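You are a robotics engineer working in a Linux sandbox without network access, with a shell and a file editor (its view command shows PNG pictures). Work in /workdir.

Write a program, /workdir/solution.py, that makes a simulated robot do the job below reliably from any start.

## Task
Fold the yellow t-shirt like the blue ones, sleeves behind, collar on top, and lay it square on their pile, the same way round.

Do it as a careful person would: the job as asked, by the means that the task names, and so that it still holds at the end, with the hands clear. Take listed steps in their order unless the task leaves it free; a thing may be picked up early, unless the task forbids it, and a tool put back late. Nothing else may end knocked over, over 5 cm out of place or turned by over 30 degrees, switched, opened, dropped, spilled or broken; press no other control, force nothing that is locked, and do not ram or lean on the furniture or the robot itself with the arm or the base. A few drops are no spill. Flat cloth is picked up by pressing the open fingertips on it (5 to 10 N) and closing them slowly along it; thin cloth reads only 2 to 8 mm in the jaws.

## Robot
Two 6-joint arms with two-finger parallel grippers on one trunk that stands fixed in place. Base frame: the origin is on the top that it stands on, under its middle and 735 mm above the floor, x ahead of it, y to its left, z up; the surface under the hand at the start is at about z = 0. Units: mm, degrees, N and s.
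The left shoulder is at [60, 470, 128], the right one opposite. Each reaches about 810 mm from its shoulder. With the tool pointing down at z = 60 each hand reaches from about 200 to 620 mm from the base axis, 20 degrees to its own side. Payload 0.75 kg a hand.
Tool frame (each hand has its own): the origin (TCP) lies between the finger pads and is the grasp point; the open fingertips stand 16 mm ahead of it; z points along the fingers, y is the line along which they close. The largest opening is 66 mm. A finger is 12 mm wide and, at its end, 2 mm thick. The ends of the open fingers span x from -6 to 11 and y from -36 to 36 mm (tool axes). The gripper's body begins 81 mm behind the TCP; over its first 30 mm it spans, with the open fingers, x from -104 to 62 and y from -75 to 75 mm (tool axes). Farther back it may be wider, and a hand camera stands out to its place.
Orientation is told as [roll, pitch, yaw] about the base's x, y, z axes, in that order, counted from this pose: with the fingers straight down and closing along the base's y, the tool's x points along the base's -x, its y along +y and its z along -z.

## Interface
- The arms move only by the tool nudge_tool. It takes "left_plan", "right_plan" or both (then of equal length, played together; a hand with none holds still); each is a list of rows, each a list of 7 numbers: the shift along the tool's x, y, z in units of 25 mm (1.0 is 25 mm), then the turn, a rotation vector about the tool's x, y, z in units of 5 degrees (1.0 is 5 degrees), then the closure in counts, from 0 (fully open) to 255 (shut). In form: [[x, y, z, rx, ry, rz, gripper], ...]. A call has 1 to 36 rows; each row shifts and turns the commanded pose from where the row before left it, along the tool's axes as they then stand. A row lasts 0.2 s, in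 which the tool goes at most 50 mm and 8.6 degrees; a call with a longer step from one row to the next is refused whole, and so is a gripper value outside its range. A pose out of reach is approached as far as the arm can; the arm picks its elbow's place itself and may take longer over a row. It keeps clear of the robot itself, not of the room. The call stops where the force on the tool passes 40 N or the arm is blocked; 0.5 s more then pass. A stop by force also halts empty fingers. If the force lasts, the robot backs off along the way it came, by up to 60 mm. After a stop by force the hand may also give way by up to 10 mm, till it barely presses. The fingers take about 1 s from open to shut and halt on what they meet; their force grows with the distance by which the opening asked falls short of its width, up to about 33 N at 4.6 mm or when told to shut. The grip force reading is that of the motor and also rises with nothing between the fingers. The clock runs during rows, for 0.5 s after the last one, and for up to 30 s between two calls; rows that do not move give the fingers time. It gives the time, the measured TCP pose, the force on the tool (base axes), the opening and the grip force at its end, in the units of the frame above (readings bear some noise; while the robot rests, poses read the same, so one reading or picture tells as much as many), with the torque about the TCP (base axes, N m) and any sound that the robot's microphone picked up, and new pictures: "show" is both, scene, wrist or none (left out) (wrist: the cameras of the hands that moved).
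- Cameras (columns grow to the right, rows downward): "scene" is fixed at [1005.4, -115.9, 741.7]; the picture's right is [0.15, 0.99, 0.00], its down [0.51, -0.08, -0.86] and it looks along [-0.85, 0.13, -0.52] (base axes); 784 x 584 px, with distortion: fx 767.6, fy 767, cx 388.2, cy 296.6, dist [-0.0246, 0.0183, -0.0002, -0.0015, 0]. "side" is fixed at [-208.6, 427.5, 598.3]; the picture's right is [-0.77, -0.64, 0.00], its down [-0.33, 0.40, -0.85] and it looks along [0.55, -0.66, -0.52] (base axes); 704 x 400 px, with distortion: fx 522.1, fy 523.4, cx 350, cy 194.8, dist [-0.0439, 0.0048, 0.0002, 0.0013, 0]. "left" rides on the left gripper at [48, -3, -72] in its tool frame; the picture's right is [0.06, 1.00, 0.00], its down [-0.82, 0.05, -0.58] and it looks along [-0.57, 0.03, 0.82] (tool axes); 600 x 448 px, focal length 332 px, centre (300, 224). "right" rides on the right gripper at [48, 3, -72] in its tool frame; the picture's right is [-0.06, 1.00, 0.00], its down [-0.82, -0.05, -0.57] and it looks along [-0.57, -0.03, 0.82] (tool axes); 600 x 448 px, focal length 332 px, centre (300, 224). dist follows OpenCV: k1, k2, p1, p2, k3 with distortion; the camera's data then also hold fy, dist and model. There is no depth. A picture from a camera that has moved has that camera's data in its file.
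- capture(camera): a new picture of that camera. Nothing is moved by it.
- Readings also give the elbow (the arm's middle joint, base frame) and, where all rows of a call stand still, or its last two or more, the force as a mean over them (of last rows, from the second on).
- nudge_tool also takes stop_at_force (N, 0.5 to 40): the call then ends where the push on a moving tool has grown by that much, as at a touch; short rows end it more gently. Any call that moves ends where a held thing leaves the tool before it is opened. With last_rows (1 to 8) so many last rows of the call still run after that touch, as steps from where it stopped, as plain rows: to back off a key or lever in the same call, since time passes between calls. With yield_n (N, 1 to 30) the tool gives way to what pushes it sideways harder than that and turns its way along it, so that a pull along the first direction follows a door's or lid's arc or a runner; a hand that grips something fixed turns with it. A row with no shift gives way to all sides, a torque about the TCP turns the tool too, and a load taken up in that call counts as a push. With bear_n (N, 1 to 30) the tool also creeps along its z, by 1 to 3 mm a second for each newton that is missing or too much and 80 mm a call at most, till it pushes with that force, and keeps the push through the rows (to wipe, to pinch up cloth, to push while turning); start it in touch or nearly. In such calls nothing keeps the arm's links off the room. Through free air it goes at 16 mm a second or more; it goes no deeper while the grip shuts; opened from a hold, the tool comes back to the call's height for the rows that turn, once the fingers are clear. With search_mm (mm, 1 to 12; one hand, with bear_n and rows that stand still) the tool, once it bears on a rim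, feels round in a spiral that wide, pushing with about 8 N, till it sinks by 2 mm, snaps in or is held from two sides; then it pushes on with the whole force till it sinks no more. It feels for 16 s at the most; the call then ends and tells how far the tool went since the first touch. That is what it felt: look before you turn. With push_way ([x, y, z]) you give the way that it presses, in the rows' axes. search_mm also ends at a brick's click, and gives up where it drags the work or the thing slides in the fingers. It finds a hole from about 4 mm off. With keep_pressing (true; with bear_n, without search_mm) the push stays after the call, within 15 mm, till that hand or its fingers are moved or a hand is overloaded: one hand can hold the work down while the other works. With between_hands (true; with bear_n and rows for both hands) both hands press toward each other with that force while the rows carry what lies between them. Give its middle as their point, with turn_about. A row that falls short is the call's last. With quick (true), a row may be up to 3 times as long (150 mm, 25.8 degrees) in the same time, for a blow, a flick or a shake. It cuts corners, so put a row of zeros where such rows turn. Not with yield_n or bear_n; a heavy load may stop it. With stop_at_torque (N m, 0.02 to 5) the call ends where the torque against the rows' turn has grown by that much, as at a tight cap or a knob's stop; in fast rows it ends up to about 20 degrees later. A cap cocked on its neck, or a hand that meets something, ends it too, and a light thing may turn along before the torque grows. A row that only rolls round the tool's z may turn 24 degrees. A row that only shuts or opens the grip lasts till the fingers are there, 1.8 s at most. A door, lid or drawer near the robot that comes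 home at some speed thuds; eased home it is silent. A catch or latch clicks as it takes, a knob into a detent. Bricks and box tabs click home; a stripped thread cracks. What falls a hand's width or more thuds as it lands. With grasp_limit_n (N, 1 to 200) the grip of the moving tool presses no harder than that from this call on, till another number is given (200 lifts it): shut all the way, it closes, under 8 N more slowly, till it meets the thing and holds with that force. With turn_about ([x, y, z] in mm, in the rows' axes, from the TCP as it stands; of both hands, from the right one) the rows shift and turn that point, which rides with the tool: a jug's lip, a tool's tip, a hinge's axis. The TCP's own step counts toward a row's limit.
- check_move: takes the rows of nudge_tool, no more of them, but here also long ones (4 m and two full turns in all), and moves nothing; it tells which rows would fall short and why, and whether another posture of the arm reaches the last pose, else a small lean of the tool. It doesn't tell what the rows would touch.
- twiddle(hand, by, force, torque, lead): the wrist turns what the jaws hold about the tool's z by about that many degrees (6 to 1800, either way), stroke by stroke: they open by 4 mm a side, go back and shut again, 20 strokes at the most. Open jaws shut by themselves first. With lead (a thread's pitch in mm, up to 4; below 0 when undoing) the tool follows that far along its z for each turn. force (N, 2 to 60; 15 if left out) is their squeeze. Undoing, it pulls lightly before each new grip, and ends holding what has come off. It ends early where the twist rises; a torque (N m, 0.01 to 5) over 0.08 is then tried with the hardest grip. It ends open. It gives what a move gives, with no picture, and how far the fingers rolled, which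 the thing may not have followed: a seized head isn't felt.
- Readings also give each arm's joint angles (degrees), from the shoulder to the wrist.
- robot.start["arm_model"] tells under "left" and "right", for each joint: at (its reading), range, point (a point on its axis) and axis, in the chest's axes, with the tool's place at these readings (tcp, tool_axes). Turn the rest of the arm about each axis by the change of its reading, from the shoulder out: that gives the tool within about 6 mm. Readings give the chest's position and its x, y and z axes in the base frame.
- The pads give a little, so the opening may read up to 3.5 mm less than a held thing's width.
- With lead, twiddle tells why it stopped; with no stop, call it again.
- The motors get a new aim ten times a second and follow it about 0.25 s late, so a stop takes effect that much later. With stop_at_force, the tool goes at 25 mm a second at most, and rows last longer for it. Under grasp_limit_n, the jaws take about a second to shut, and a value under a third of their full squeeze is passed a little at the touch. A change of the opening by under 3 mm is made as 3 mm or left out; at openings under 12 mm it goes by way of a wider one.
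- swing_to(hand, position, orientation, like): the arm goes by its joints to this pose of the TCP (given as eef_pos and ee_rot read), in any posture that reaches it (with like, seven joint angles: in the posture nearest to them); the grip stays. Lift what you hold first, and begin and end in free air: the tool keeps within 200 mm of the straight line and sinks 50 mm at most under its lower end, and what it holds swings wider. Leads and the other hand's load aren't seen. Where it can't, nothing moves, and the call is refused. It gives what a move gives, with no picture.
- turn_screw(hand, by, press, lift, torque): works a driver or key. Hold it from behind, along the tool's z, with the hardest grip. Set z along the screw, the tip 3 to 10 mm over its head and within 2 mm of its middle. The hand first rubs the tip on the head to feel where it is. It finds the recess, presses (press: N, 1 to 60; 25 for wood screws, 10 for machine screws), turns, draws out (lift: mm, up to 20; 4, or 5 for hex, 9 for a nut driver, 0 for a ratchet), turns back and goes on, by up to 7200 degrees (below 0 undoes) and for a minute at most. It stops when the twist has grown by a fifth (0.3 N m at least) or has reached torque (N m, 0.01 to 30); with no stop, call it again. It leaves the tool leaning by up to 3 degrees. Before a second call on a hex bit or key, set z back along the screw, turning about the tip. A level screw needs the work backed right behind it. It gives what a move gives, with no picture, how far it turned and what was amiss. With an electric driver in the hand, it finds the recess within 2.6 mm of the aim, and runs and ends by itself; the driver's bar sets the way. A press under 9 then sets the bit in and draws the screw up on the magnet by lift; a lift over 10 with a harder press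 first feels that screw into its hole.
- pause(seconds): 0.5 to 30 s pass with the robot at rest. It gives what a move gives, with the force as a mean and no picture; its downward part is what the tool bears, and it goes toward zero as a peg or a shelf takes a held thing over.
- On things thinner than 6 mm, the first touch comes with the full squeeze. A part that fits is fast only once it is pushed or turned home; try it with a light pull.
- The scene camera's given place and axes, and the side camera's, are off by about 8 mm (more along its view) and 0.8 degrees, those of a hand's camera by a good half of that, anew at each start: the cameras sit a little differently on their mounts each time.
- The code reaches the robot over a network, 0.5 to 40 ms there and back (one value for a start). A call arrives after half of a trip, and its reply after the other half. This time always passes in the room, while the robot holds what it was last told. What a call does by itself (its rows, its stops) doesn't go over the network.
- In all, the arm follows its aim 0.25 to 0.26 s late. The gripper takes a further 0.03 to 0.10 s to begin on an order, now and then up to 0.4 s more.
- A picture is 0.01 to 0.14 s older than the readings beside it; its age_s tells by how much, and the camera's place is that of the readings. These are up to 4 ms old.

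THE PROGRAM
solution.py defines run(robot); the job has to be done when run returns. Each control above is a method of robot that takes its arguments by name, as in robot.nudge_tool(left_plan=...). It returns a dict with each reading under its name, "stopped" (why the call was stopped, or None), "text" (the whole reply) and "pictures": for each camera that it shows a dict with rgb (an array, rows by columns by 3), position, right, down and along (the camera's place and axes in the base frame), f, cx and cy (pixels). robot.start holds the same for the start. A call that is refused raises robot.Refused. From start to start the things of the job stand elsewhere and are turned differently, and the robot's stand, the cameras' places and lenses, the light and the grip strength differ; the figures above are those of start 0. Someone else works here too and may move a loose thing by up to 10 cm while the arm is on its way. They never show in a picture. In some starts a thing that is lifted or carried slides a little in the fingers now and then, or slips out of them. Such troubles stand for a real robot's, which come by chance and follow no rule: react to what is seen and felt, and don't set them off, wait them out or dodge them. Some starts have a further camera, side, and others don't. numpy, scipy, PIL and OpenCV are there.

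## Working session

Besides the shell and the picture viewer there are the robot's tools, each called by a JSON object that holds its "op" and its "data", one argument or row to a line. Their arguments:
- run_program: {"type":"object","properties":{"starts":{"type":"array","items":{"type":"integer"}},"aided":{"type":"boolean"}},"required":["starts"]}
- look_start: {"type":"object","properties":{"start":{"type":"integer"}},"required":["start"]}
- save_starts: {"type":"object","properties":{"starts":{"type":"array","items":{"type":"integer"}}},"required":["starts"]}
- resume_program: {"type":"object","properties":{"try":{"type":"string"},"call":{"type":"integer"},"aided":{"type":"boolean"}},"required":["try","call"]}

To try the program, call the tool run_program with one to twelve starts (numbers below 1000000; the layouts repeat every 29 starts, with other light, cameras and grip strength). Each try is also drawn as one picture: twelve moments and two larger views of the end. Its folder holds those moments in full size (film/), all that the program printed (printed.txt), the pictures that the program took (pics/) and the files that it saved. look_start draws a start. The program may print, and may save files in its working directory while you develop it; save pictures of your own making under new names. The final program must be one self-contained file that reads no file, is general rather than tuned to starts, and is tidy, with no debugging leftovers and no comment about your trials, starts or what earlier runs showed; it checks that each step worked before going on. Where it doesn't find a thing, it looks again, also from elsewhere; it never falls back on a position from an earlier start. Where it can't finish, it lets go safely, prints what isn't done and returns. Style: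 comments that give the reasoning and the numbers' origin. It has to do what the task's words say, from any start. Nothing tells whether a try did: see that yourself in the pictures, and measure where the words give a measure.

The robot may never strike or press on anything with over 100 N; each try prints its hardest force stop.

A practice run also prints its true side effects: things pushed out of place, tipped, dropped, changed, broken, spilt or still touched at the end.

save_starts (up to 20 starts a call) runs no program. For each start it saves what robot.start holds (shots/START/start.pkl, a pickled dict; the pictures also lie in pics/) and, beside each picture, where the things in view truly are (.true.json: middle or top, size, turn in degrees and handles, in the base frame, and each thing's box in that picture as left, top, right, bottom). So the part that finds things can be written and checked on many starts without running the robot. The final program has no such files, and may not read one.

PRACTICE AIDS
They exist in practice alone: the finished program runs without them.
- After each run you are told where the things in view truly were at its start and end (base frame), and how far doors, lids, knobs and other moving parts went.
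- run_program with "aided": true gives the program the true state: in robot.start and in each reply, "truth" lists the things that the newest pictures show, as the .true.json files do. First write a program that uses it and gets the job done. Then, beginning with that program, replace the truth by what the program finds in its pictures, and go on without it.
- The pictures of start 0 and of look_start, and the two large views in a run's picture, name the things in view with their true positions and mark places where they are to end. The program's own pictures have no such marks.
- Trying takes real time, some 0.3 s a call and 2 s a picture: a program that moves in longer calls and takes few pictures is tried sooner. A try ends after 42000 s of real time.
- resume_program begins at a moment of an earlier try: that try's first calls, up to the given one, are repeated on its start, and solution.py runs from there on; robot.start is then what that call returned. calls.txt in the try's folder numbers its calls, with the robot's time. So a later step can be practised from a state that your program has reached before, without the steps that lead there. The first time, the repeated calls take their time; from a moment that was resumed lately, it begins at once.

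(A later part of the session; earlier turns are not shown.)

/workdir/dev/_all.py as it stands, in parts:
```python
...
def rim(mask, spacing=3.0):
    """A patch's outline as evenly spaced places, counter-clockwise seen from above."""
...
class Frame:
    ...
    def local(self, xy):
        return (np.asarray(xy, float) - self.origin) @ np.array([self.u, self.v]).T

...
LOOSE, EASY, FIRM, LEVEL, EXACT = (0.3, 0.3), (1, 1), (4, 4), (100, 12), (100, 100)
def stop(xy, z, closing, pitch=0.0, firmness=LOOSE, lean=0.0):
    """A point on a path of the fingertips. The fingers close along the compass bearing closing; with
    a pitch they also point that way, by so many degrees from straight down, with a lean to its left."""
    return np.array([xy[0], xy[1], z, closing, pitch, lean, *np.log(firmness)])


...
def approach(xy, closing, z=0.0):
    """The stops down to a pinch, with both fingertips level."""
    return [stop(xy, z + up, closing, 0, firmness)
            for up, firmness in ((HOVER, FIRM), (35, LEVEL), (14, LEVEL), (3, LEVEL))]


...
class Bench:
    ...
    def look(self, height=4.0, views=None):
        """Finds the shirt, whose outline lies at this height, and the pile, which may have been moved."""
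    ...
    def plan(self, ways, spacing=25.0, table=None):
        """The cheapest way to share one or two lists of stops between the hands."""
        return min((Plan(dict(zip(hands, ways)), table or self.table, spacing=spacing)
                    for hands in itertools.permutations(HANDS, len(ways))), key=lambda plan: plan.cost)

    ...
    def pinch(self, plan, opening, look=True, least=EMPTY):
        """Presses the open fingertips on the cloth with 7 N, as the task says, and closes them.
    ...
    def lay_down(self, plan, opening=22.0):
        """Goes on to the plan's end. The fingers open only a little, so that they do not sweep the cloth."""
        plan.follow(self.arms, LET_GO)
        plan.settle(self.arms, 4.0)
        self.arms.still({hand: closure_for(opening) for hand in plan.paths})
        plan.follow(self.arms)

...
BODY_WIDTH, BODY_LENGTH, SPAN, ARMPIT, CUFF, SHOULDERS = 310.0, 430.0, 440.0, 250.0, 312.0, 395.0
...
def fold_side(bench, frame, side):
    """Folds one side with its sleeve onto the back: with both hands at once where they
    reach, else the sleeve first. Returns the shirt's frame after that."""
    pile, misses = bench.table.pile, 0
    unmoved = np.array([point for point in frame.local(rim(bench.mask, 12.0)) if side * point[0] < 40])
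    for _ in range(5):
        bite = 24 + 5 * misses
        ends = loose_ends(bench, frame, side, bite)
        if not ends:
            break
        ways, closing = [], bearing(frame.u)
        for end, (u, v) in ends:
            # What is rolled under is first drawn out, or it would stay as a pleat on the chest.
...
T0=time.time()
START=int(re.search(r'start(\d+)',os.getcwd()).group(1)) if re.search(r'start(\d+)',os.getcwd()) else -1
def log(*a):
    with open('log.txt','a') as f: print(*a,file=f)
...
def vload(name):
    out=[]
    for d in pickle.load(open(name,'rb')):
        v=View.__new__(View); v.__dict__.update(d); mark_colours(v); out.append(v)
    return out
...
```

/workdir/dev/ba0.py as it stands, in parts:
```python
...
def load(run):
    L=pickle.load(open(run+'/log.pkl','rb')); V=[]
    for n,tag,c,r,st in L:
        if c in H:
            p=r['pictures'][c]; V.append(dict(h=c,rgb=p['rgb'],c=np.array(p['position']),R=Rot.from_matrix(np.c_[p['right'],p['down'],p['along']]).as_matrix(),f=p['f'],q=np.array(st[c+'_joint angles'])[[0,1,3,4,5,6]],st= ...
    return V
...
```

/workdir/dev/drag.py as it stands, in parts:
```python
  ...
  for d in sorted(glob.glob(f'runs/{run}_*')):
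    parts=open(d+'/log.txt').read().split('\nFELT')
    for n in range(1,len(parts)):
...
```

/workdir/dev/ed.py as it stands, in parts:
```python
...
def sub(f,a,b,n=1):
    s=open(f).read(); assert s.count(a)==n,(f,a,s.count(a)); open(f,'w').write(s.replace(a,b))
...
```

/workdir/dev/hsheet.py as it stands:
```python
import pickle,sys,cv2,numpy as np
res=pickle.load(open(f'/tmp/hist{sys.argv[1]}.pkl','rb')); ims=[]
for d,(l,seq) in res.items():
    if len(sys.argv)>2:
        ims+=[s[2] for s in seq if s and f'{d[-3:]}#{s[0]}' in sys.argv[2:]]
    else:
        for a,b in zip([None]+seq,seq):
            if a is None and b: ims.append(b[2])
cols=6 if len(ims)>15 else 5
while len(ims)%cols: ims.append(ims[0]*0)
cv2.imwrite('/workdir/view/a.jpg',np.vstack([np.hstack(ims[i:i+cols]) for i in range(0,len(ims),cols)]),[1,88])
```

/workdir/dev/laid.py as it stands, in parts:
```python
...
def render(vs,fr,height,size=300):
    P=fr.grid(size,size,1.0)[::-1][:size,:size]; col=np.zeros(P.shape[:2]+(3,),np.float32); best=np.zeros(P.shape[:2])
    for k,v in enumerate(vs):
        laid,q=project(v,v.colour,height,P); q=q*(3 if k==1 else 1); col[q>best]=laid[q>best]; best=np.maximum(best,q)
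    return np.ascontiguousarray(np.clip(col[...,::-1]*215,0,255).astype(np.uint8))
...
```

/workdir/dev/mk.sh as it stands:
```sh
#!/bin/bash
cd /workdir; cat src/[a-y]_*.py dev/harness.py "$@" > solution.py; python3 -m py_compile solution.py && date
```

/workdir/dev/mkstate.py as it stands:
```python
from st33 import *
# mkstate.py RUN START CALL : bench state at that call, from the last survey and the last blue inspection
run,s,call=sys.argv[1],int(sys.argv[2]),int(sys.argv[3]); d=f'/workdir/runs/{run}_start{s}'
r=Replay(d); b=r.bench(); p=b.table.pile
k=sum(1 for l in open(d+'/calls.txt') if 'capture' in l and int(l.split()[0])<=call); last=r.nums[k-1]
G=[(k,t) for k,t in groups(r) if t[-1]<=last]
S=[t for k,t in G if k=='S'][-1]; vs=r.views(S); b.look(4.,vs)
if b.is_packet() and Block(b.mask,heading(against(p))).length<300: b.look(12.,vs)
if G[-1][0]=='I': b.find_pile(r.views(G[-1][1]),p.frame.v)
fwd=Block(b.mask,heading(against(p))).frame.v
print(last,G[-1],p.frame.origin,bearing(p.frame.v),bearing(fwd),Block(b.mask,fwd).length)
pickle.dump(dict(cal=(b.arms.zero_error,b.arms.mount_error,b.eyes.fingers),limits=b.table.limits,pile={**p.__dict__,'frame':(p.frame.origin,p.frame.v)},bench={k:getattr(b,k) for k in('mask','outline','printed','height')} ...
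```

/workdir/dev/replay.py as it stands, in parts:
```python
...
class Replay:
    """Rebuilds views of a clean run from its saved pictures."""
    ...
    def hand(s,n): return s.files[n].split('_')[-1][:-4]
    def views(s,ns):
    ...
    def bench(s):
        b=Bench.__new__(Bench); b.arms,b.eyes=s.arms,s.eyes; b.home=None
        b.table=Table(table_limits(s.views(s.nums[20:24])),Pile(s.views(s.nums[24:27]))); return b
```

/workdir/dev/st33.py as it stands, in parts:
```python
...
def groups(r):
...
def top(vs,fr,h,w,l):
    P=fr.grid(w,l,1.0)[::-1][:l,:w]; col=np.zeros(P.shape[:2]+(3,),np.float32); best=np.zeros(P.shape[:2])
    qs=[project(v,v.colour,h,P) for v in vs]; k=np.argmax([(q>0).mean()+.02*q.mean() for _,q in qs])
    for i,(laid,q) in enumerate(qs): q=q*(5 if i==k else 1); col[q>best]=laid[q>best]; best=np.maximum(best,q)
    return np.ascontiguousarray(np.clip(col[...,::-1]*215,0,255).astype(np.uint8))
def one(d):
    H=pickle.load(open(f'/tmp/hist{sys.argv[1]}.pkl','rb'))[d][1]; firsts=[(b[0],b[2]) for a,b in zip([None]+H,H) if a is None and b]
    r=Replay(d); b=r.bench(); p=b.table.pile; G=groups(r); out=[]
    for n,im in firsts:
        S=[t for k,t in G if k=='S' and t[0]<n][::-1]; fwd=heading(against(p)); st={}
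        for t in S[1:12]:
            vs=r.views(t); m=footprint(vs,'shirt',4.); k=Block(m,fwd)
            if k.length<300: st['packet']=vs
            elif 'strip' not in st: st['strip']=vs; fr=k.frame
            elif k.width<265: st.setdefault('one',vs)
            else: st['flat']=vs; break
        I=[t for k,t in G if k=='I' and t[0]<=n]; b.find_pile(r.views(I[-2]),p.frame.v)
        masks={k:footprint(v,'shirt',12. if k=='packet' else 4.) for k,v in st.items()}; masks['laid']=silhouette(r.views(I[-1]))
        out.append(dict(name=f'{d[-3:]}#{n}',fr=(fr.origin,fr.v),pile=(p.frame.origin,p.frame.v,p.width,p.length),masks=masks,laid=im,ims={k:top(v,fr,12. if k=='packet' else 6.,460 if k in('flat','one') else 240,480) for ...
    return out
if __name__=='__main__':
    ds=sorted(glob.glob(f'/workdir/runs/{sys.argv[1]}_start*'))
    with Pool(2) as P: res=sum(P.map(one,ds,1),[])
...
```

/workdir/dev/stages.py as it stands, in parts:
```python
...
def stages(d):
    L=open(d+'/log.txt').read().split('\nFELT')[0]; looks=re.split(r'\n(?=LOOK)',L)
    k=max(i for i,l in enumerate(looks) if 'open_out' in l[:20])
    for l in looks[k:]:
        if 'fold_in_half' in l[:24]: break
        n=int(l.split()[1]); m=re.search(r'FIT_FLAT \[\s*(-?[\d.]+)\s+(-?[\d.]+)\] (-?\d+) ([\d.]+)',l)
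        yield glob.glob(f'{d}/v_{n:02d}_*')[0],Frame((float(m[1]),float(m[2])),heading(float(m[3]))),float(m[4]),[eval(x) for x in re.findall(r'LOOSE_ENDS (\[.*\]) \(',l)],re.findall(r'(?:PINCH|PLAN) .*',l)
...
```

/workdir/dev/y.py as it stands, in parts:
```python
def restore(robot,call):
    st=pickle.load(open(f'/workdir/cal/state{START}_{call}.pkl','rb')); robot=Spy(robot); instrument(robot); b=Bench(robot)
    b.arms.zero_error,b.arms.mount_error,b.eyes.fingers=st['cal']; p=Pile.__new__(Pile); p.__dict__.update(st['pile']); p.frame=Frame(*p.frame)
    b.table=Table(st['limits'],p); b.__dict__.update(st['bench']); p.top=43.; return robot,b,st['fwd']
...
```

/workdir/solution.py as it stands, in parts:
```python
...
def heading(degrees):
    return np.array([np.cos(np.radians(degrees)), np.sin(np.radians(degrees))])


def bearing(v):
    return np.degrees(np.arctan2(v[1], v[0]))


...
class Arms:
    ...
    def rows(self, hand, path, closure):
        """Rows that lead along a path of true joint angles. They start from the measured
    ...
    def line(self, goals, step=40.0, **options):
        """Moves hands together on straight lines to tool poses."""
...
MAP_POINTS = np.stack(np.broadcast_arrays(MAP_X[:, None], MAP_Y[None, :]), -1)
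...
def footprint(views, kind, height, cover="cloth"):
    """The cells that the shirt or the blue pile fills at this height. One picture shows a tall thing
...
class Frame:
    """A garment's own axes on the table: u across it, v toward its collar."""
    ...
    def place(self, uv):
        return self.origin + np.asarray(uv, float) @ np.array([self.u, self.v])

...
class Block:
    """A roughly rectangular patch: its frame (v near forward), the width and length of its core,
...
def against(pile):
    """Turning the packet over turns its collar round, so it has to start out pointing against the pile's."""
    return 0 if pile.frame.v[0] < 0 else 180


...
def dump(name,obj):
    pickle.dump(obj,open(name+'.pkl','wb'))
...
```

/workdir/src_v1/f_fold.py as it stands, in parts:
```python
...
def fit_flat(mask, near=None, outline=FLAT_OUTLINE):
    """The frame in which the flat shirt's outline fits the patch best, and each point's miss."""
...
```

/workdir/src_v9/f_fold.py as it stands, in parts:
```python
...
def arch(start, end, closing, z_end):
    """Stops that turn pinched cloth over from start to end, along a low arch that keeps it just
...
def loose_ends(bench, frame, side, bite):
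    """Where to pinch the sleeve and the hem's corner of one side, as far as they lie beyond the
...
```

View /workdir/view/a.jpg

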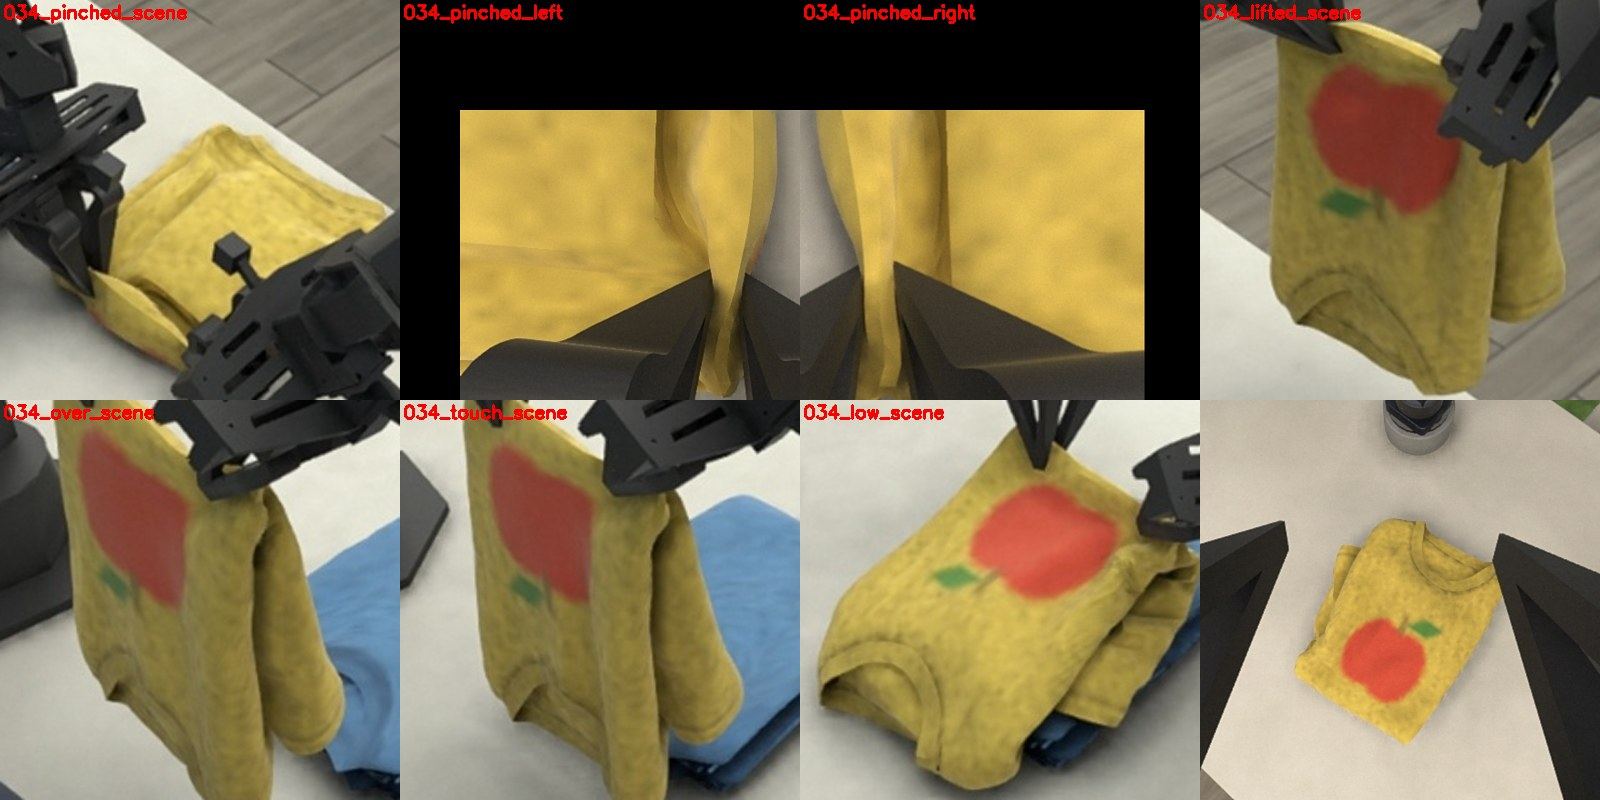

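```bash
cd /workdir/dev; python3 hsheet.py 033 294#264 294#278 294#292 296#284 296#299 296#313 296#328 296#567 296#579 296#593 296#606 296#621 297#629 297#644 297#658 300#707 300#721 300#733 300#762 307#285 307#301 307#314 307#344 307#1271 307#1285 307#1301 307#1725 307#1740 307#1754 307#1768
```

```text
(no output)
```

View /workdir/view/a.jpg

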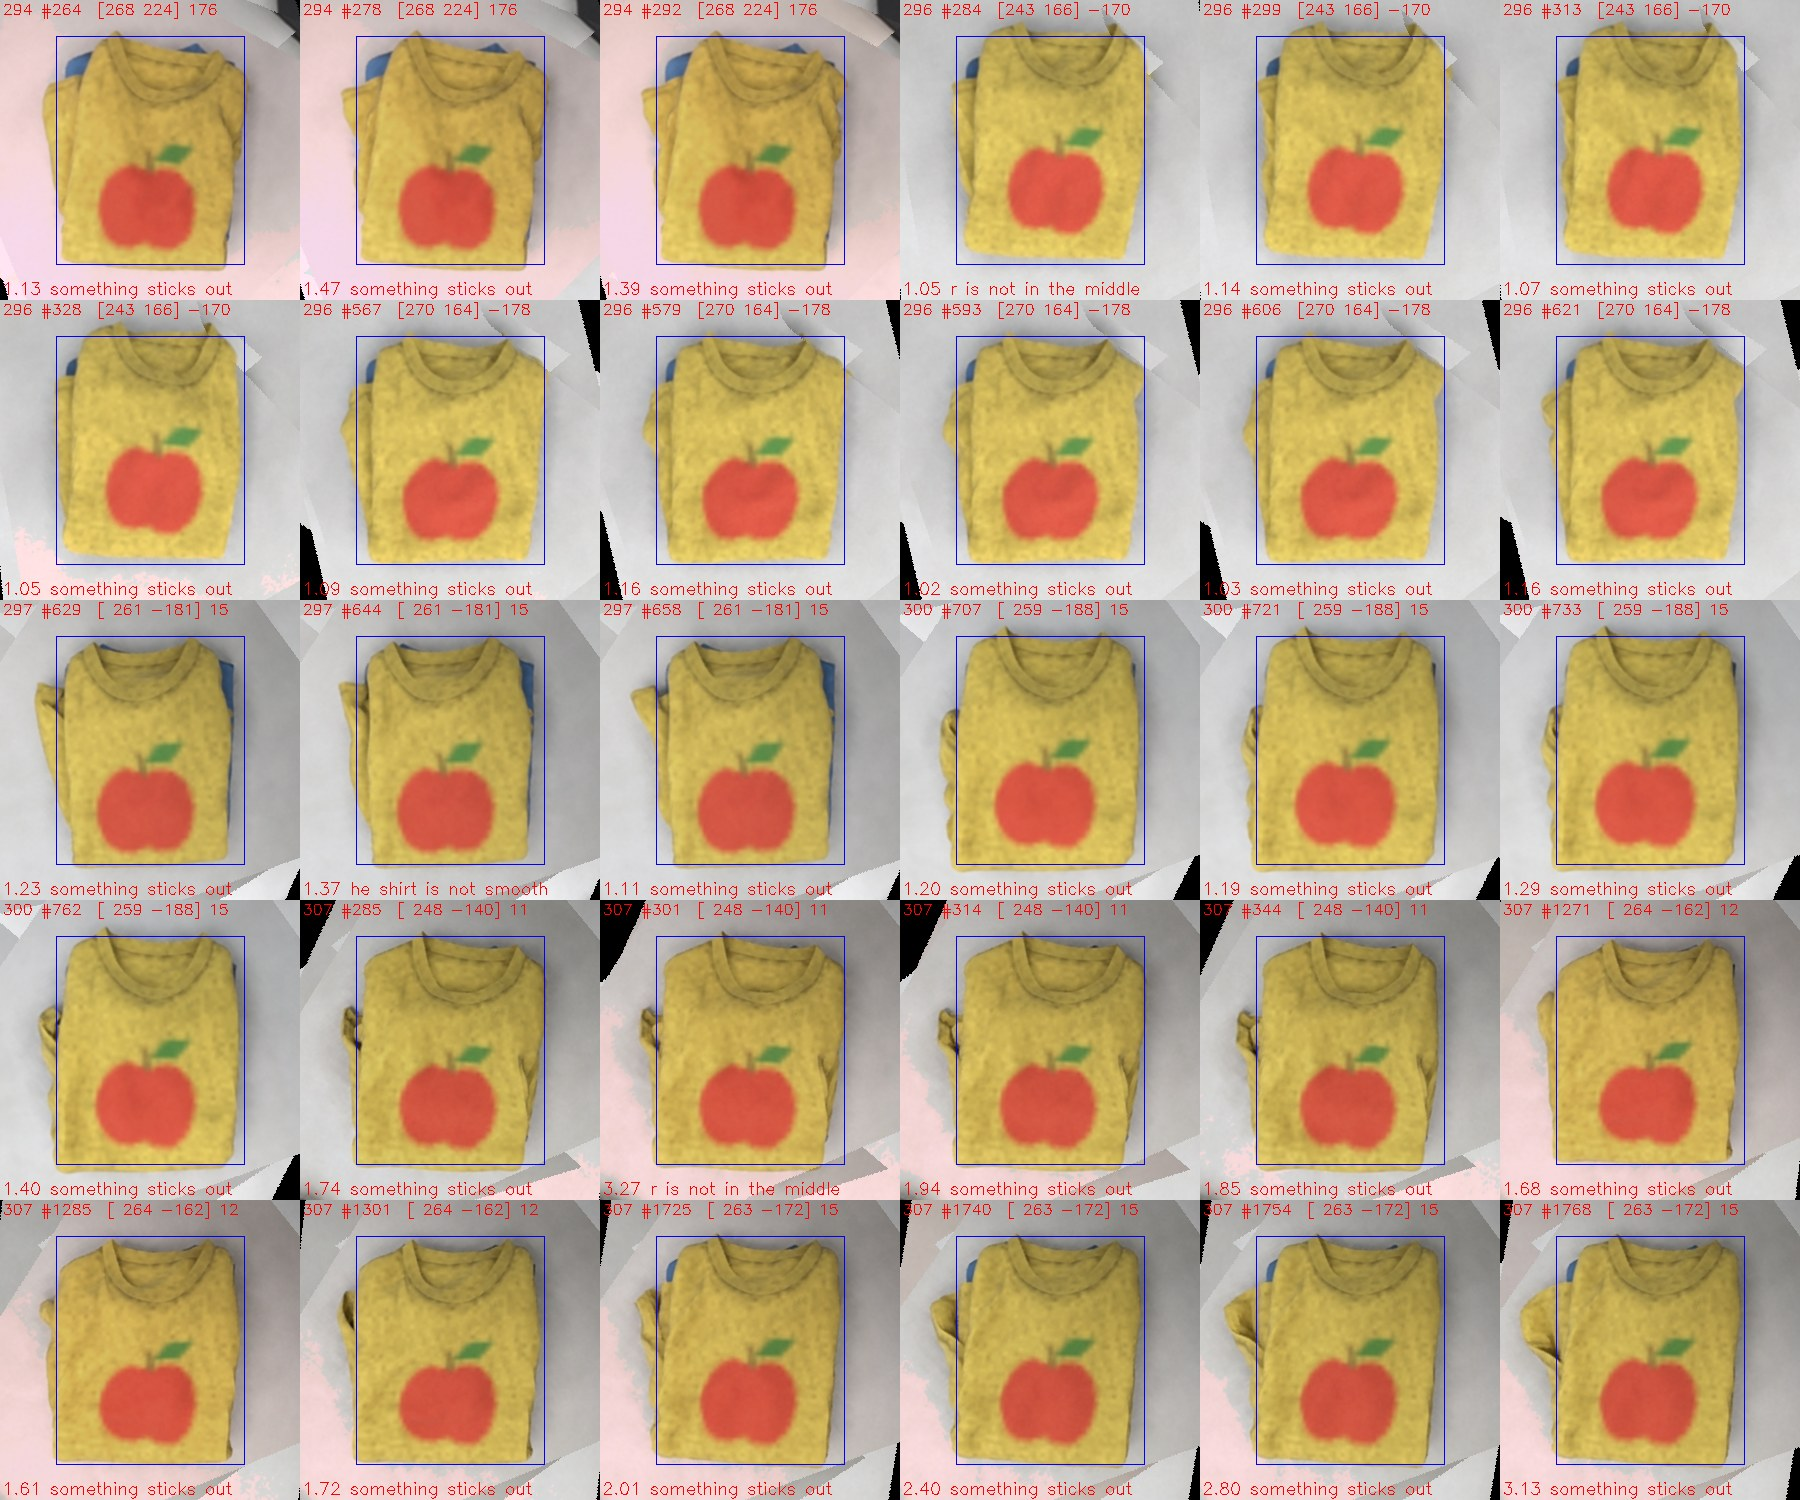

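```bash
cd /workdir; grep -n "ways\[:1\]\|ways\[-1:\]\|ways\[1:\]\|sleeve first\|hem first" -r src_v*/f_fold.py runs/00[5-9]*/solution.py runs/01[01]_start4/solution.py 2>/dev/null | cut -c1-170 | awk -F: '!s[$3]++' ; cat > dev/sd33.py <<'E'
from st33 import *
def one(d):
    H=pickle.load(open(f'/tmp/hist{sys.argv[1]}.pkl','rb'))[d][1]; firsts=[(b[0],b[2]) for a,b in zip([None]+H,H) if a is None and b]
    r=Replay(d); b=r.bench(); p=b.table.pile; G=groups(r); out=[]; used={n for k,t in G for n in t}
    for n,im in firsts:
        S=[t for k,t in G if k=='S' and t[0]<n][::-1]; fwd=heading(against(p)); st=[]
        for t in S[1:14]:
            vs=r.views(t); m=footprint(vs,'shirt',4.); k=Block(m,fwd)
            if k.length<300: continue
            nxt=[x for x in r.nums if x>t[-1]][:2]; hands=''.join(r.hand(x)[0] for x in nxt if x not in used)
            st.append((vs,m,hands,t))
            if k.width>270: break
        st=st[::-1]; fr,miss=fit_flat(st[0][1],[[*MAP_POINTS[st[0][1]].mean(0),against(p)]]); F=Frame(fr.place((0,215)),fr.v); ims=[]
        for vs,m,hands,t in st:
            i=top(vs,F,5.,480,480); cv2.putText(i,f'{d[-3:]}#{n} {hands}',(3,28),0,1,(0,0,255),2)
            for s in(-1,1): cv2.line(i,(240+s*77,455),(240+s*85,60),(255,0,0),1)
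            ims.append(i)
        print(f'{d[-3:]}#{n}',against(p),fr.origin.round(),round(bearing(fr.v)),[(h,t[0]) for _,_,h,t in st],flush=True)
        out.append(dict(name=f'{d[-3:]}#{n}',ims=ims,laid=im,masks=[s[1] for s in st],fr=(fr.origin,fr.v)))
    return out
if __name__=='__main__':
    ds=sorted(glob.glob(f'/workdir/runs/{sys.argv[1]}_start*'))
    with Pool(2) as P: res=sum(P.map(one,ds,1),[])
    pickle.dump(res,open(f'/tmp/sd{sys.argv[1]}.pkl','wb'))
E
cat > dev/sds.py <<'E'
import pickle,sys,cv2,numpy as np
R={r['name']:r for r in pickle.load(open(f'/tmp/sd{sys.argv[1]}.pkl','rb'))}; rows=[]
for n in sys.argv[2:]:
    r=R[n]; I=(r['ims']+[r['ims'][0]*0]*5)[:5]+[r['laid'][:,::-1]]; rows.append(np.hstack([cv2.resize(i,(290,290),interpolation=cv2.INTER_AREA) for i in I]))
cv2.imwrite('/workdir/view/a.jpg',np.vstack(rows),[1,88])
E
cd dev; OMP_NUM_THREADS=1 python3 sd33.py 033 | sort; python3 sds.py 033 296#284 297#254 297#629 300#707 307#285 307#1725
```

```text
src_v2/f_fold.py:37:    reach, else the sleeve first. Returns the shirt's frame after that."""
src_v2/f_fold.py:49:            plan = bench.plan(ways[:1])
292#288 0 [ 96. -28.] 0 [('lr', 153), ('rl', 176), ('lr', 199)]
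294#264 0 [82. 30.] -4 [('lr', 115), ('rl', 138), ('lr', 161)]
294#616 0 [ 66. -71.] -2 [('lr', 502), ('rl', 523), ('lr', 543)]
296#284 0 [ 91. -15.] 0 [('lr', 139), ('rl', 160), ('lr', 182)]
296#567 0 [ 88. -21.] -2 [('lr', 442), ('rl', 462), ('lr', 483)]
296#843 0 [93. -8.] 0 [('lr', 717), ('rl', 738), ('lr', 758)]
297#1030 180 [544.   2.] 169 [('lr', 872), ('l', 892), ('l', 909), ('rl', 927), ('rl', 950)]
297#254 180 [557.   0.] 158 [('lr', 120), ('l', 140), ('l', 160), ('rl', 179)]
297#629 180 [547.  14.] 177 [('lr', 484), ('l', 506), ('rl', 524)]
298#277 0 [ 96. -20.] -2 [('lr', 117), ('rl', 140), ('lr', 163)]
299#290 180 [576.  19.] 161 [('lr', 156), ('l', 179), ('l', 198), ('rl', 217)]
299#621 180 [562.  24.] 167 [('lr', 481), ('l', 501), ('l', 519), ('rl', 537)]
300#1076 180 [560.   6.] 169 [('lr', 940), ('l', 961), ('l', 978), ('rl', 997)]
300#323 180 [558.  25.] 169 [('lr', 120), ('l', 144), ('l', 163), ('rl', 182), ('rl', 205)]
300#707 180 [541. -16.] 168 [('lr', 588), ('l', 607), ('rl', 626)]
303#270 180 [550.  30.] 167 [('lr', 121), ('l', 145), ('l', 164), ('rl', 183)]
304#268 180 [570.   6.] 160 [('lr', 118), ('l', 139), ('l', 159), ('rl', 179)]
304#629 180 [536.  -1.] 171 [('lr', 505), ('rl', 527), ('rl', 546)]
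304#920 180 [538.  -6.] 166 [('lr', 782), ('l', 801), ('l', 819), ('rl', 837)]
305#292 0 [82. 13.] -3 [('lr', 118), ('rl', 143), ('lr', 165)]
306#301 180 [536.  97.] -178 [('lr', 151), ('l', 175), ('l', 194), ('rl', 213)]
307#1271 180 [548.  48.] 180 [('lr', 1136), ('l', 1155), ('l', 1172), ('rl', 1191)]
307#1725 180 [530.  47.] 179 [('lr', 1588), ('l', 1607), ('l', 1625), ('rl', 1644)]
307#2153 180 [533.  72.] -176 [('lr', 2030), ('rl', 2051), ('rl', 2070)]
307#285 180 [545.  64.] 179 [('lr', 120), ('l', 144), ('l', 163), ('rl', 182)]
307#677 180 [544.  68.] -177 [('lr', 533), ('l', 555), ('l', 573), ('rl', 591)]
307#972 180 [532.  65.] -176 [('lr', 851), ('rl', 870), ('rl', 890)]
```

View /workdir/view/a.jpg

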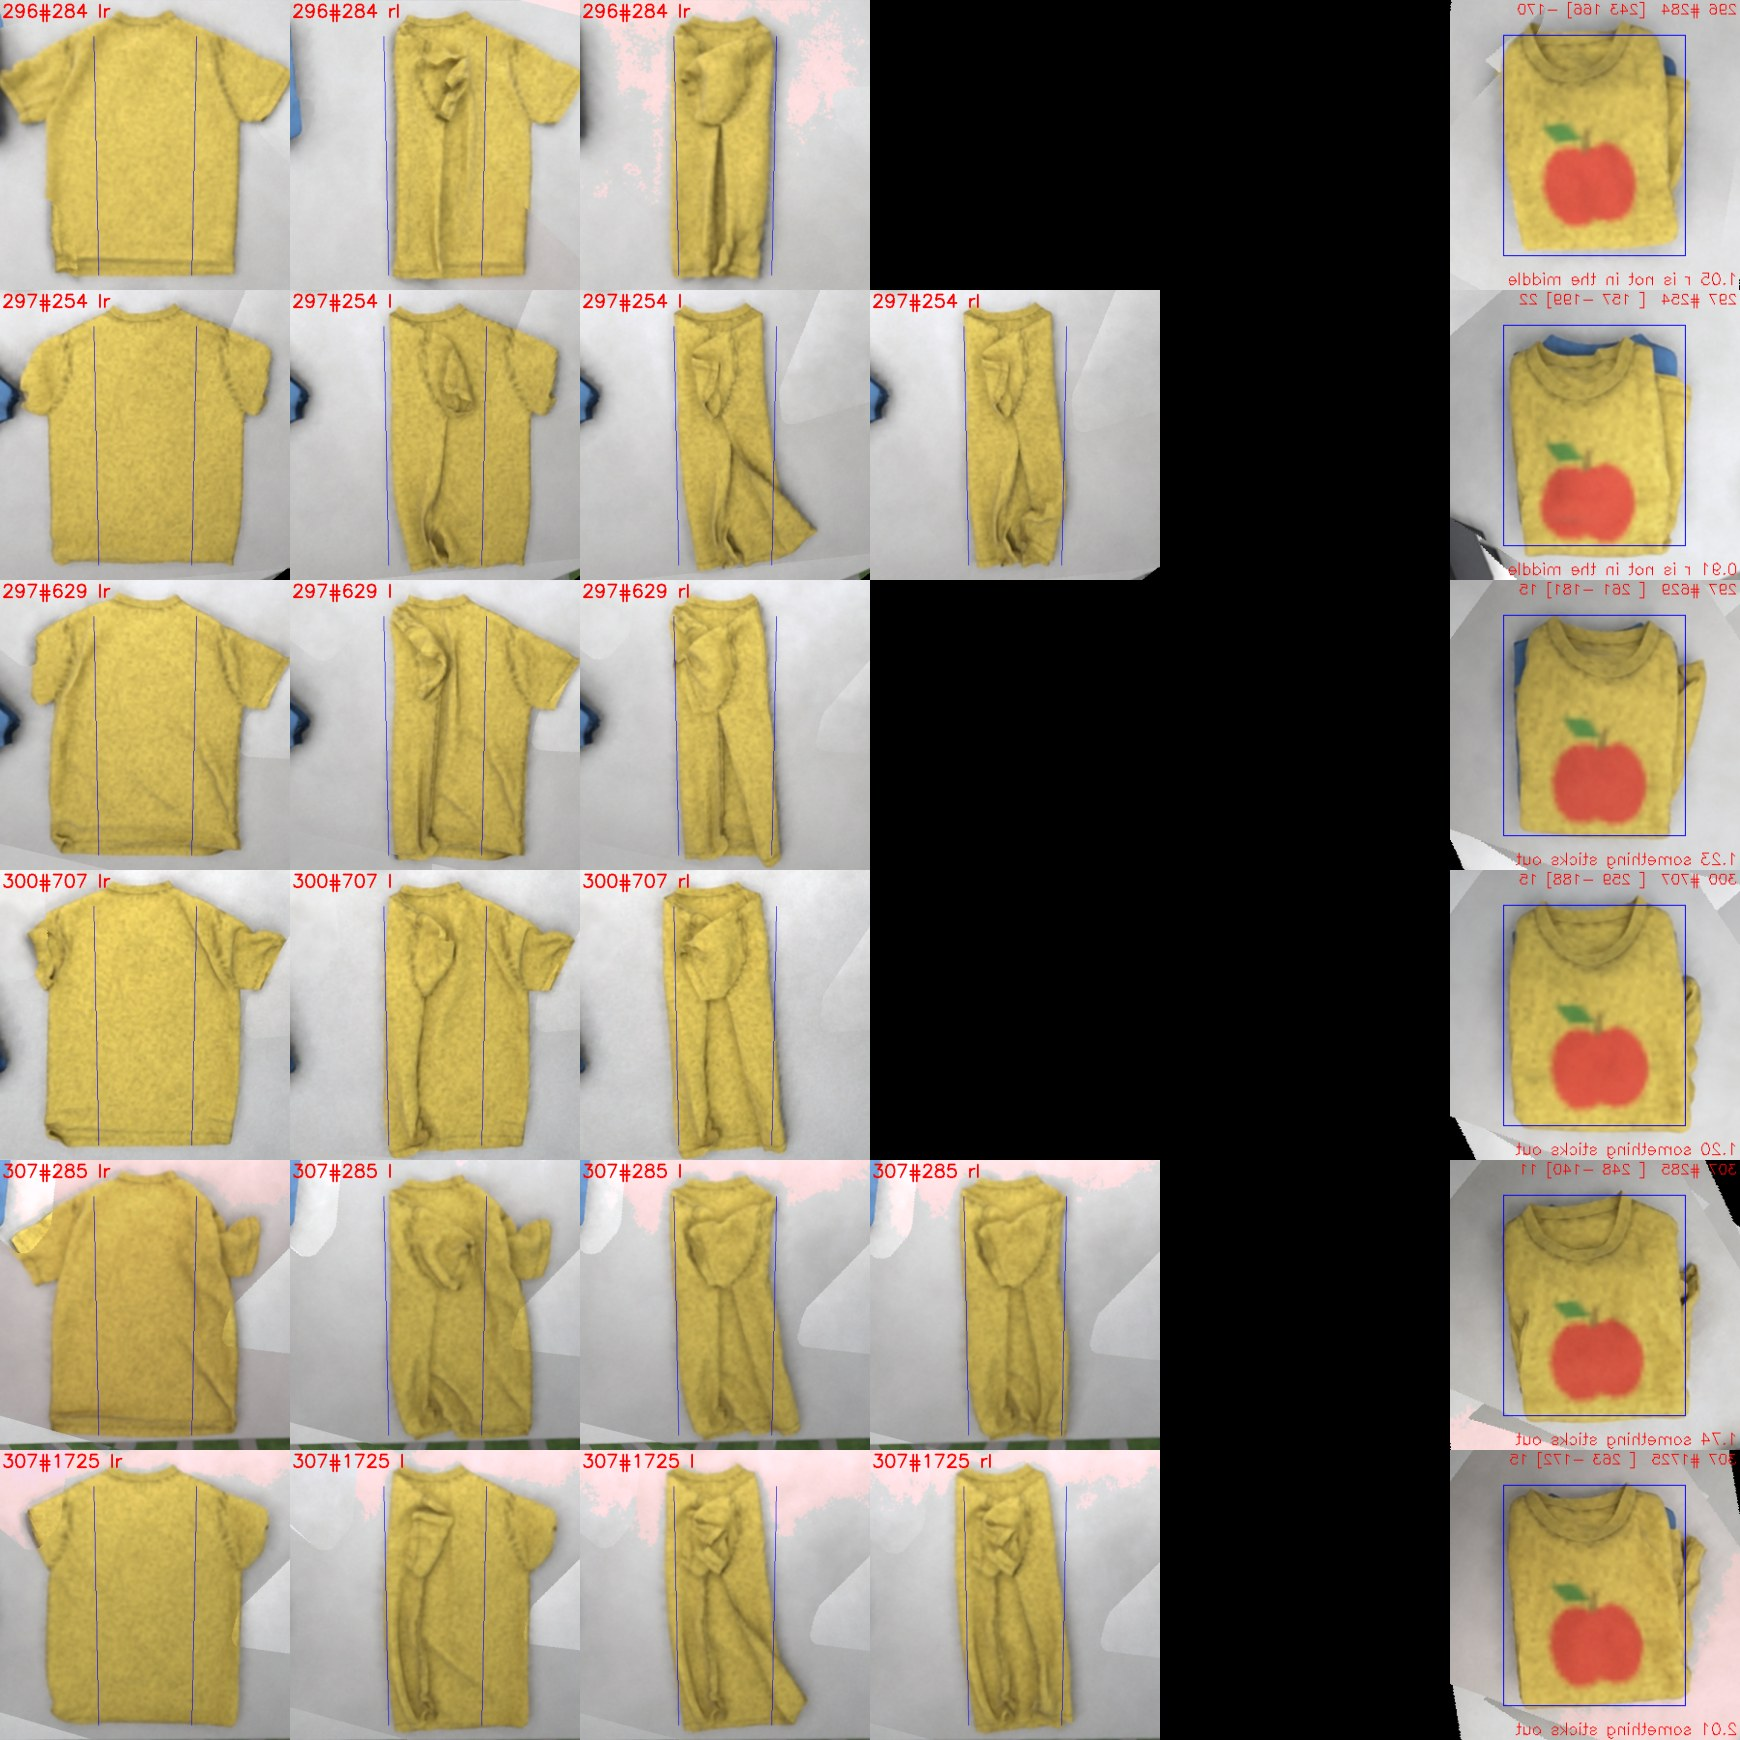

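```bash
cd /workdir; cat > dev/p2c.py <<'E'
import sys,glob,os
def p2c(run,s,p):
    d=f'/workdir/runs/{run}_start{s}'; N=sorted(int(os.path.basename(f).split('_')[0]) for f in glob.glob(d+'/pics/*.png') if '/000_' not in f)
    C=[int(l.split()[0]) for l in open(d+'/calls.txt') if 'capture' in l]; return C[N.index(p)+3]
if __name__=='__main__':
    for a in sys.argv[2:]: print(a,p2c(sys.argv[1],*map(int,a.split('#'))))
E
python3 dev/p2c.py 033 307#144 297#140 304#139 300#144 303#145; cat dev/ed.py
```

```text
307#144 123
297#140 121
304#139 121
300#144 124
303#145 125
A,B,C,D,E,F,G,H=('/workdir/src/'+n+'.py' for n in('a_arm','b_see','c_move','d_grip','e_spread','f_fold','g_pile','h_run'))
def sub(f,a,b,n=1):
    s=open(f).read(); assert s.count(a)==n,(f,a,s.count(a)); open(f,'w').write(s.replace(a,b))
def between(f,a,b,new):
    s=open(f).read(); i=s.index(a); j=s.index(b,i) if b else len(s); open(f,'w').write(s[:i]+new+s[j:])
```

```bash
cd /workdir; cat >> dev/mkstate.py <<'E'
if len(sys.argv)>4:
    R={r['name']:r for r in pickle.load(open(f'/tmp/sd{run}.pkl','rb'))}[f'{s}#{sys.argv[4]}']; fr=Frame(*R['fr'])
    un=np.array([q for q in fr.local(rim(R['masks'][0],12.)) if -q[0]<40]); fr,miss=fit_flat(b.mask,[[*fr.place((0,215)),bearing(fr.v)]],un); print(fr.origin,bearing(fr.v),miss)
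    f=f'/workdir/cal/state{s}_{call}.pkl'; st=pickle.load(open(f,'rb')); st['fwd']=(fr.origin,fr.v); pickle.dump(st,open(f,'wb'))
E
cd dev; python3 mkstate.py 033 307 123 285 & python3 mkstate.py 033 297 121 254; wait; cd ..
python3 - <<'E'
import sys; sys.path.insert(0,'dev')
from ed import *
sub(F,"""            plan = bench.plan(ways[:1])
""","""            plan = bench.plan([ways[next(singly)]])
""")
sub(F,"""    pile, misses = bench.table.pile, 0
    unmoved""","""    pile, misses, singly = bench.table.pile, 0, itertools.cycle((1, 0))
    unmoved""")
sub(F,"else the sleeve first","else the hem first")
E
cat > dev/y1.py <<'E'
def run(robot):
    robot,b,fr=restore(robot,{307:123,297:121}[START]); fr=fold_side(b,Frame(*fr),1); log('END min',round((time.time()-T0)/60,1))
E
cat > dev/lk.py <<'E'
from st33 import *
rows=[]
for run in sys.argv[1:]:
    d,=glob.glob(f'/workdir/runs/{run}*'); s=d.split('start')[1]; ims=[]
    m=re.search(r'FIT_FLAT \[\s*(-?[\d.]+)\s+(-?[\d.]+)\] (-?\d+)',open(d+'/log.txt').read()); fr=Frame((float(m[1]),float(m[2])),heading(float(m[3]))); F=Frame(fr.place((0,215)),fr.v)
    for f in sorted(glob.glob(d+'/v_[0-9]*.pkl')):
        i=top(vload(f),F,6.,480,480); cv2.putText(i,f'{run} {s} {f.split("/")[-1][2:-4]}',(3,24),0,.8,(0,0,255),2)
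        for k in(-1,1): cv2.line(i,(240+k*77,455),(240+k*85,60),(255,0,0),1)
        ims.append(i)
    if os.path.exists(d+'/v_laid1.pkl'):
        P=pickle.load(open(d+'/pile1.pkl','rb')); i=render(vload(d+'/v_laid1.pkl'),Frame(*P['frame']),P['top']+19); cv2.rectangle(i,(56,36),(244,264),(255,0,0),1); ims.append(i[:,::-1])
    rows.append([cv2.resize(i,(380,380),interpolation=cv2.INTER_AREA) for i in ims])
n=max(map(len,rows)); cv2.imwrite('/workdir/view/a.jpg',np.vstack([np.hstack((r+[r[0]*0]*n)[:n]) for r in rows]),[1,88])
E
bash dev/mk.sh dev/y.py dev/y1.py
```

```text
148 ('S', [144, 145, 147, 148]) [  89.3 -238.4] -8.893608542002337 -178.96429977063642 414.0
[551.8  74.5] -179.97123872385123 3.843874296909081
145 ('S', [140, 141, 144, 145]) [ 159. -199.] 22.38544080425734 158.1565031512602 415.0
[558.7  -1.2] 158.53116607003943 3.343281026816643
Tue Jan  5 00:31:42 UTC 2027
```

{"op": "resume_program", "data": {
  "try": "033_start297",
  "call": 121,
  "aided": true
}}

```text
start 297: the program ran to its end; ended at 285 s after 53 calls; force stops 0; side effects: none; picture: runs/035_start297/film.png
truly, at the start (base frame, mm): yellow t-shirt middle [220.0, 141.0, 31.0], its own corners (two of the hem, then the upper outer ends) [[188.0, 130.0, 8.0], [213.0, 123.0, 1.0], [275.0, 52.0, 1.0], [196.0, 241.0, 2.0]], the middle of its top edge [264.0, 156.0, 2.0], 22% lying open; folded blue t-shirt middle [162.0, -197.0, 31.0], turned -69.0 degrees; folded blue t-shirt middle [165.0, -198.0, 10.0], turned -70.0 degrees
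truly, at the end (base frame, mm): yellow t-shirt middle [356.0, 72.0, 9.0], its own corners (two of the hem, then the upper outer ends) [[541.0, 0.0, 30.0], [531.0, -33.0, 34.0], [282.0, 104.0, 17.0], [264.0, 112.0, 26.0]], the middle of its top edge [172.0, 144.0, 2.0], 44% lying open; folded blue t-shirt middle [162.0, -199.0, 31.0], turned -69.0 degrees; folded blue t-shirt middle [165.0, -199.0, 10.0], turned -70.0 degrees
```

```bash
cd /workdir; grep -v "^  c" runs/035*/log.txt | cut -c1-220; cd dev; python3 lk.py 035
```

```text
LOOSE_ENDS [[[195.0, 312.0], [195.0, 312.0]], [[143.0, 22.0], [143.0, 22.0]]] (0.0s)
PLAN 23 {'left': array([590., 140.])}
UNLIKE 0.0
PINCH l w2.3 tip[591. 131.   3.] tilt[-25.  -0.] el63
LOOK 1 fold_side call 18 area 824 print 0 block 186 407 [166. 218. 102. 216.] 0.71 [[[340, 292, 10], [142, 114, 2], [529, -75, 12], [586, 55, 11]], [178, 155, 2], 33.0]
FIT_FLAT [547. -35.] 152 2.8 (0.1s)
LOOSE_ENDS [[[184.0, 313.0], [191.0, 312.0]], [[95.0, 27.0], [95.0, 27.0]]] (0.0s)
PLAN 3 {'left': array([358., 274.])}
UNLIKE 0.0
PINCH l w3.6 tip[358. 272.   2.] tilt[-0. -0.] el117
LOOK 2 fold_side call 35 area 650 print 0 block 154 416 [ 83. 219.  83. 212.] 0.91 [[[207, 211, 9], [144, 83, 10], [529, -76, 12], [585, 59, 11]], [172, 144, 2], 37.0]
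FIT_FLAT [547. -33.] 154 2.7 (0.0s)
LOOSE_ENDS [[[97.0, 25.0], [97.0, 25.0]]] (0.0s)
PLAN 21 {'left': array([567.,  65.])}
UNLIKE 0.0
PINCH l w3.0 tip[567.  56.   6.] tilt[-35.   0.] el66
LOOK 3 fold_side call 53 area 623 print 0 block 150 416 [ 80. 219.  81. 213.] 0.9 [[[207, 210, 9], [144, 83, 10], [533, -76, 12], [573, 35, 2]], [172, 144, 2], 37.0]
FIT_FLAT [548. -34.] 154 2.2 (0.0s)
LOOSE_ENDS [] (0.0s)
END min 16.2
```

View /workdir/view/a.jpg

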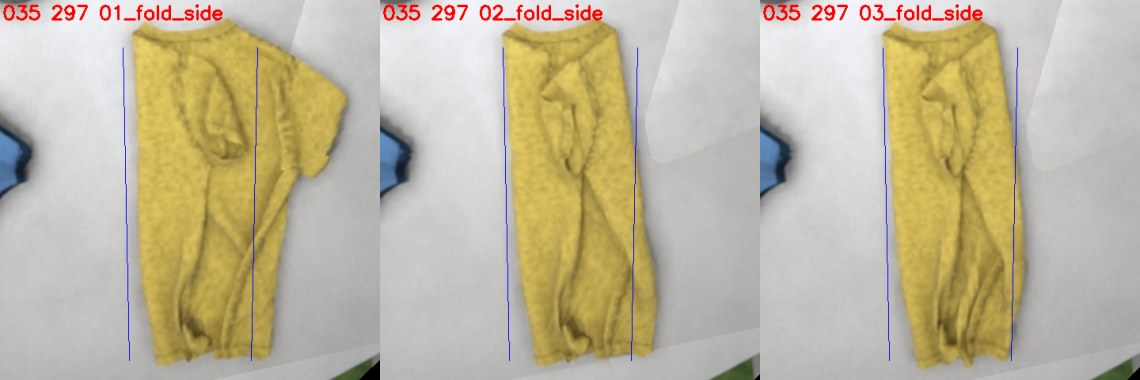

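```bash
cd /workdir; cp src_v9/f_fold.py src/f_fold.py; cat > dev/y2.py <<'E'
def one_fold(bench,frame,side,end,uv,bite=24,out=None):
    pile=bench.table.pile; closing=bearing(frame.u); u,v=uv
    start,out,goal=frame.place([end,uv if out is None else out,(2*side*crease(pile,v)-u,v)])
    plan=bench.plan([approach(start,closing)+[stop(out,16,closing,0,FIRM)]+arch(out,goal,closing,14)])
    bench.pinch(plan,bite+10,look=False); bench.lay_down(plan)
def crease(pile,v): return pile.width/2-np.interp(v,[0,SHOULDERS],[15,7])
def mid_first(bench,frame,side,V):
    unmoved=np.array([point for point in frame.local(rim(bench.mask,12.0)) if side*point[0]<40])
    def refit():
        bench.look(); return fit_flat(bench.mask,[[*frame.place((0,BODY_LENGTH/2)),bearing(frame.v)]],unmoved)[0]
    sleeve=loose_ends(bench,frame,side,24)[0]; o=frame.local(bench.outline)
    p=np.array([side*(np.max(side*o[np.abs(o[:,1]-V)<6,0])-7),V]); one_fold(bench,frame,side,p,p); frame=refit()
    now=loose_ends(bench,frame,side,24)[0]; one_fold(bench,frame,side,now[0],sleeve[1],out=now[0]); return refit()
def run(robot):
    robot,b,fr=restore(robot,{307:123,297:121}[START]); fr=mid_first(b,Frame(*fr),1,120); log('END min',round((time.time()-T0)/60,1))
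E
bash dev/mk.sh dev/y.py dev/y2.py
```

```text
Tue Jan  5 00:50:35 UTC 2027
```

{"op": "resume_program", "data": {
  "try": "033_start297",
  "call": 121,
  "aided": true
}}

```text
start 297: the program ran to its end; ended at 258 s after 34 calls; force stops 0; side effects: none; picture: runs/036_start297/film.png
truly, at the start (base frame, mm): yellow t-shirt middle [220.0, 141.0, 31.0], its own corners (two of the hem, then the upper outer ends) [[188.0, 130.0, 8.0], [213.0, 123.0, 1.0], [275.0, 52.0, 1.0], [196.0, 241.0, 2.0]], the middle of its top edge [264.0, 156.0, 2.0], 22% lying open; folded blue t-shirt middle [162.0, -197.0, 31.0], turned -69.0 degrees; folded blue t-shirt middle [165.0, -198.0, 10.0], turned -70.0 degrees
truly, at the end (base frame, mm): yellow t-shirt middle [358.0, 82.0, 10.0], its own corners (two of the hem, then the upper outer ends) [[544.0, 104.0, 17.0], [552.0, 15.0, 27.0], [280.0, 104.0, 15.0], [275.0, 102.0, 35.0]], the middle of its top edge [167.0, 134.0, 2.0], 44% lying open; folded blue t-shirt middle [162.0, -199.0, 31.0], turned -69.0 degrees; folded blue t-shirt middle [165.0, -199.0, 10.0], turned -70.0 degrees
```

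```bash
cd /workdir; grep -v "^  c" runs/036*/log.txt | cut -c1-220; cd dev; python3 lk.py 036
```

```text
LOOSE_ENDS [[[195.0, 312.0], [195.0, 312.0]], [[143.0, 22.0], [143.0, 22.0]]] (0.0s)
PLAN 7 {'left': array([503., 185.])}
PINCH l w2.3 tip[503. 182.  -1.] tilt[-1.  0.] el68
LOOK 1 refit call 17 area 727 print 0 block 148 413 [167. 220.  80. 215.] 0.68 [[[270, 249, 9], [139, 107, 2], [549, -47, 13], [584, 67, 7]], [173, 150, 2], 34.0]
FIT_FLAT [560.  -7.] 158 1.7 (0.0s)
LOOSE_ENDS [[[168.0, 301.0], [183.0, 307.0]]] (0.0s)
PLAN 3 {'left': array([345., 262.])}
PINCH l w2.8 tip[344. 259.   1.] tilt[-0. -0.] el118
LOOK 2 refit call 34 area 627 print 0 block 147 419 [ 82. 219.  79. 213.] 0.9 [[[188, 200, 3], [145, 70, 10], [549, -47, 13], [579, 76, 5]], [167, 134, 2], 43.0]
FIT_FLAT [561.  -4.] 160 2.0 (0.0s)
END min 3.0
```

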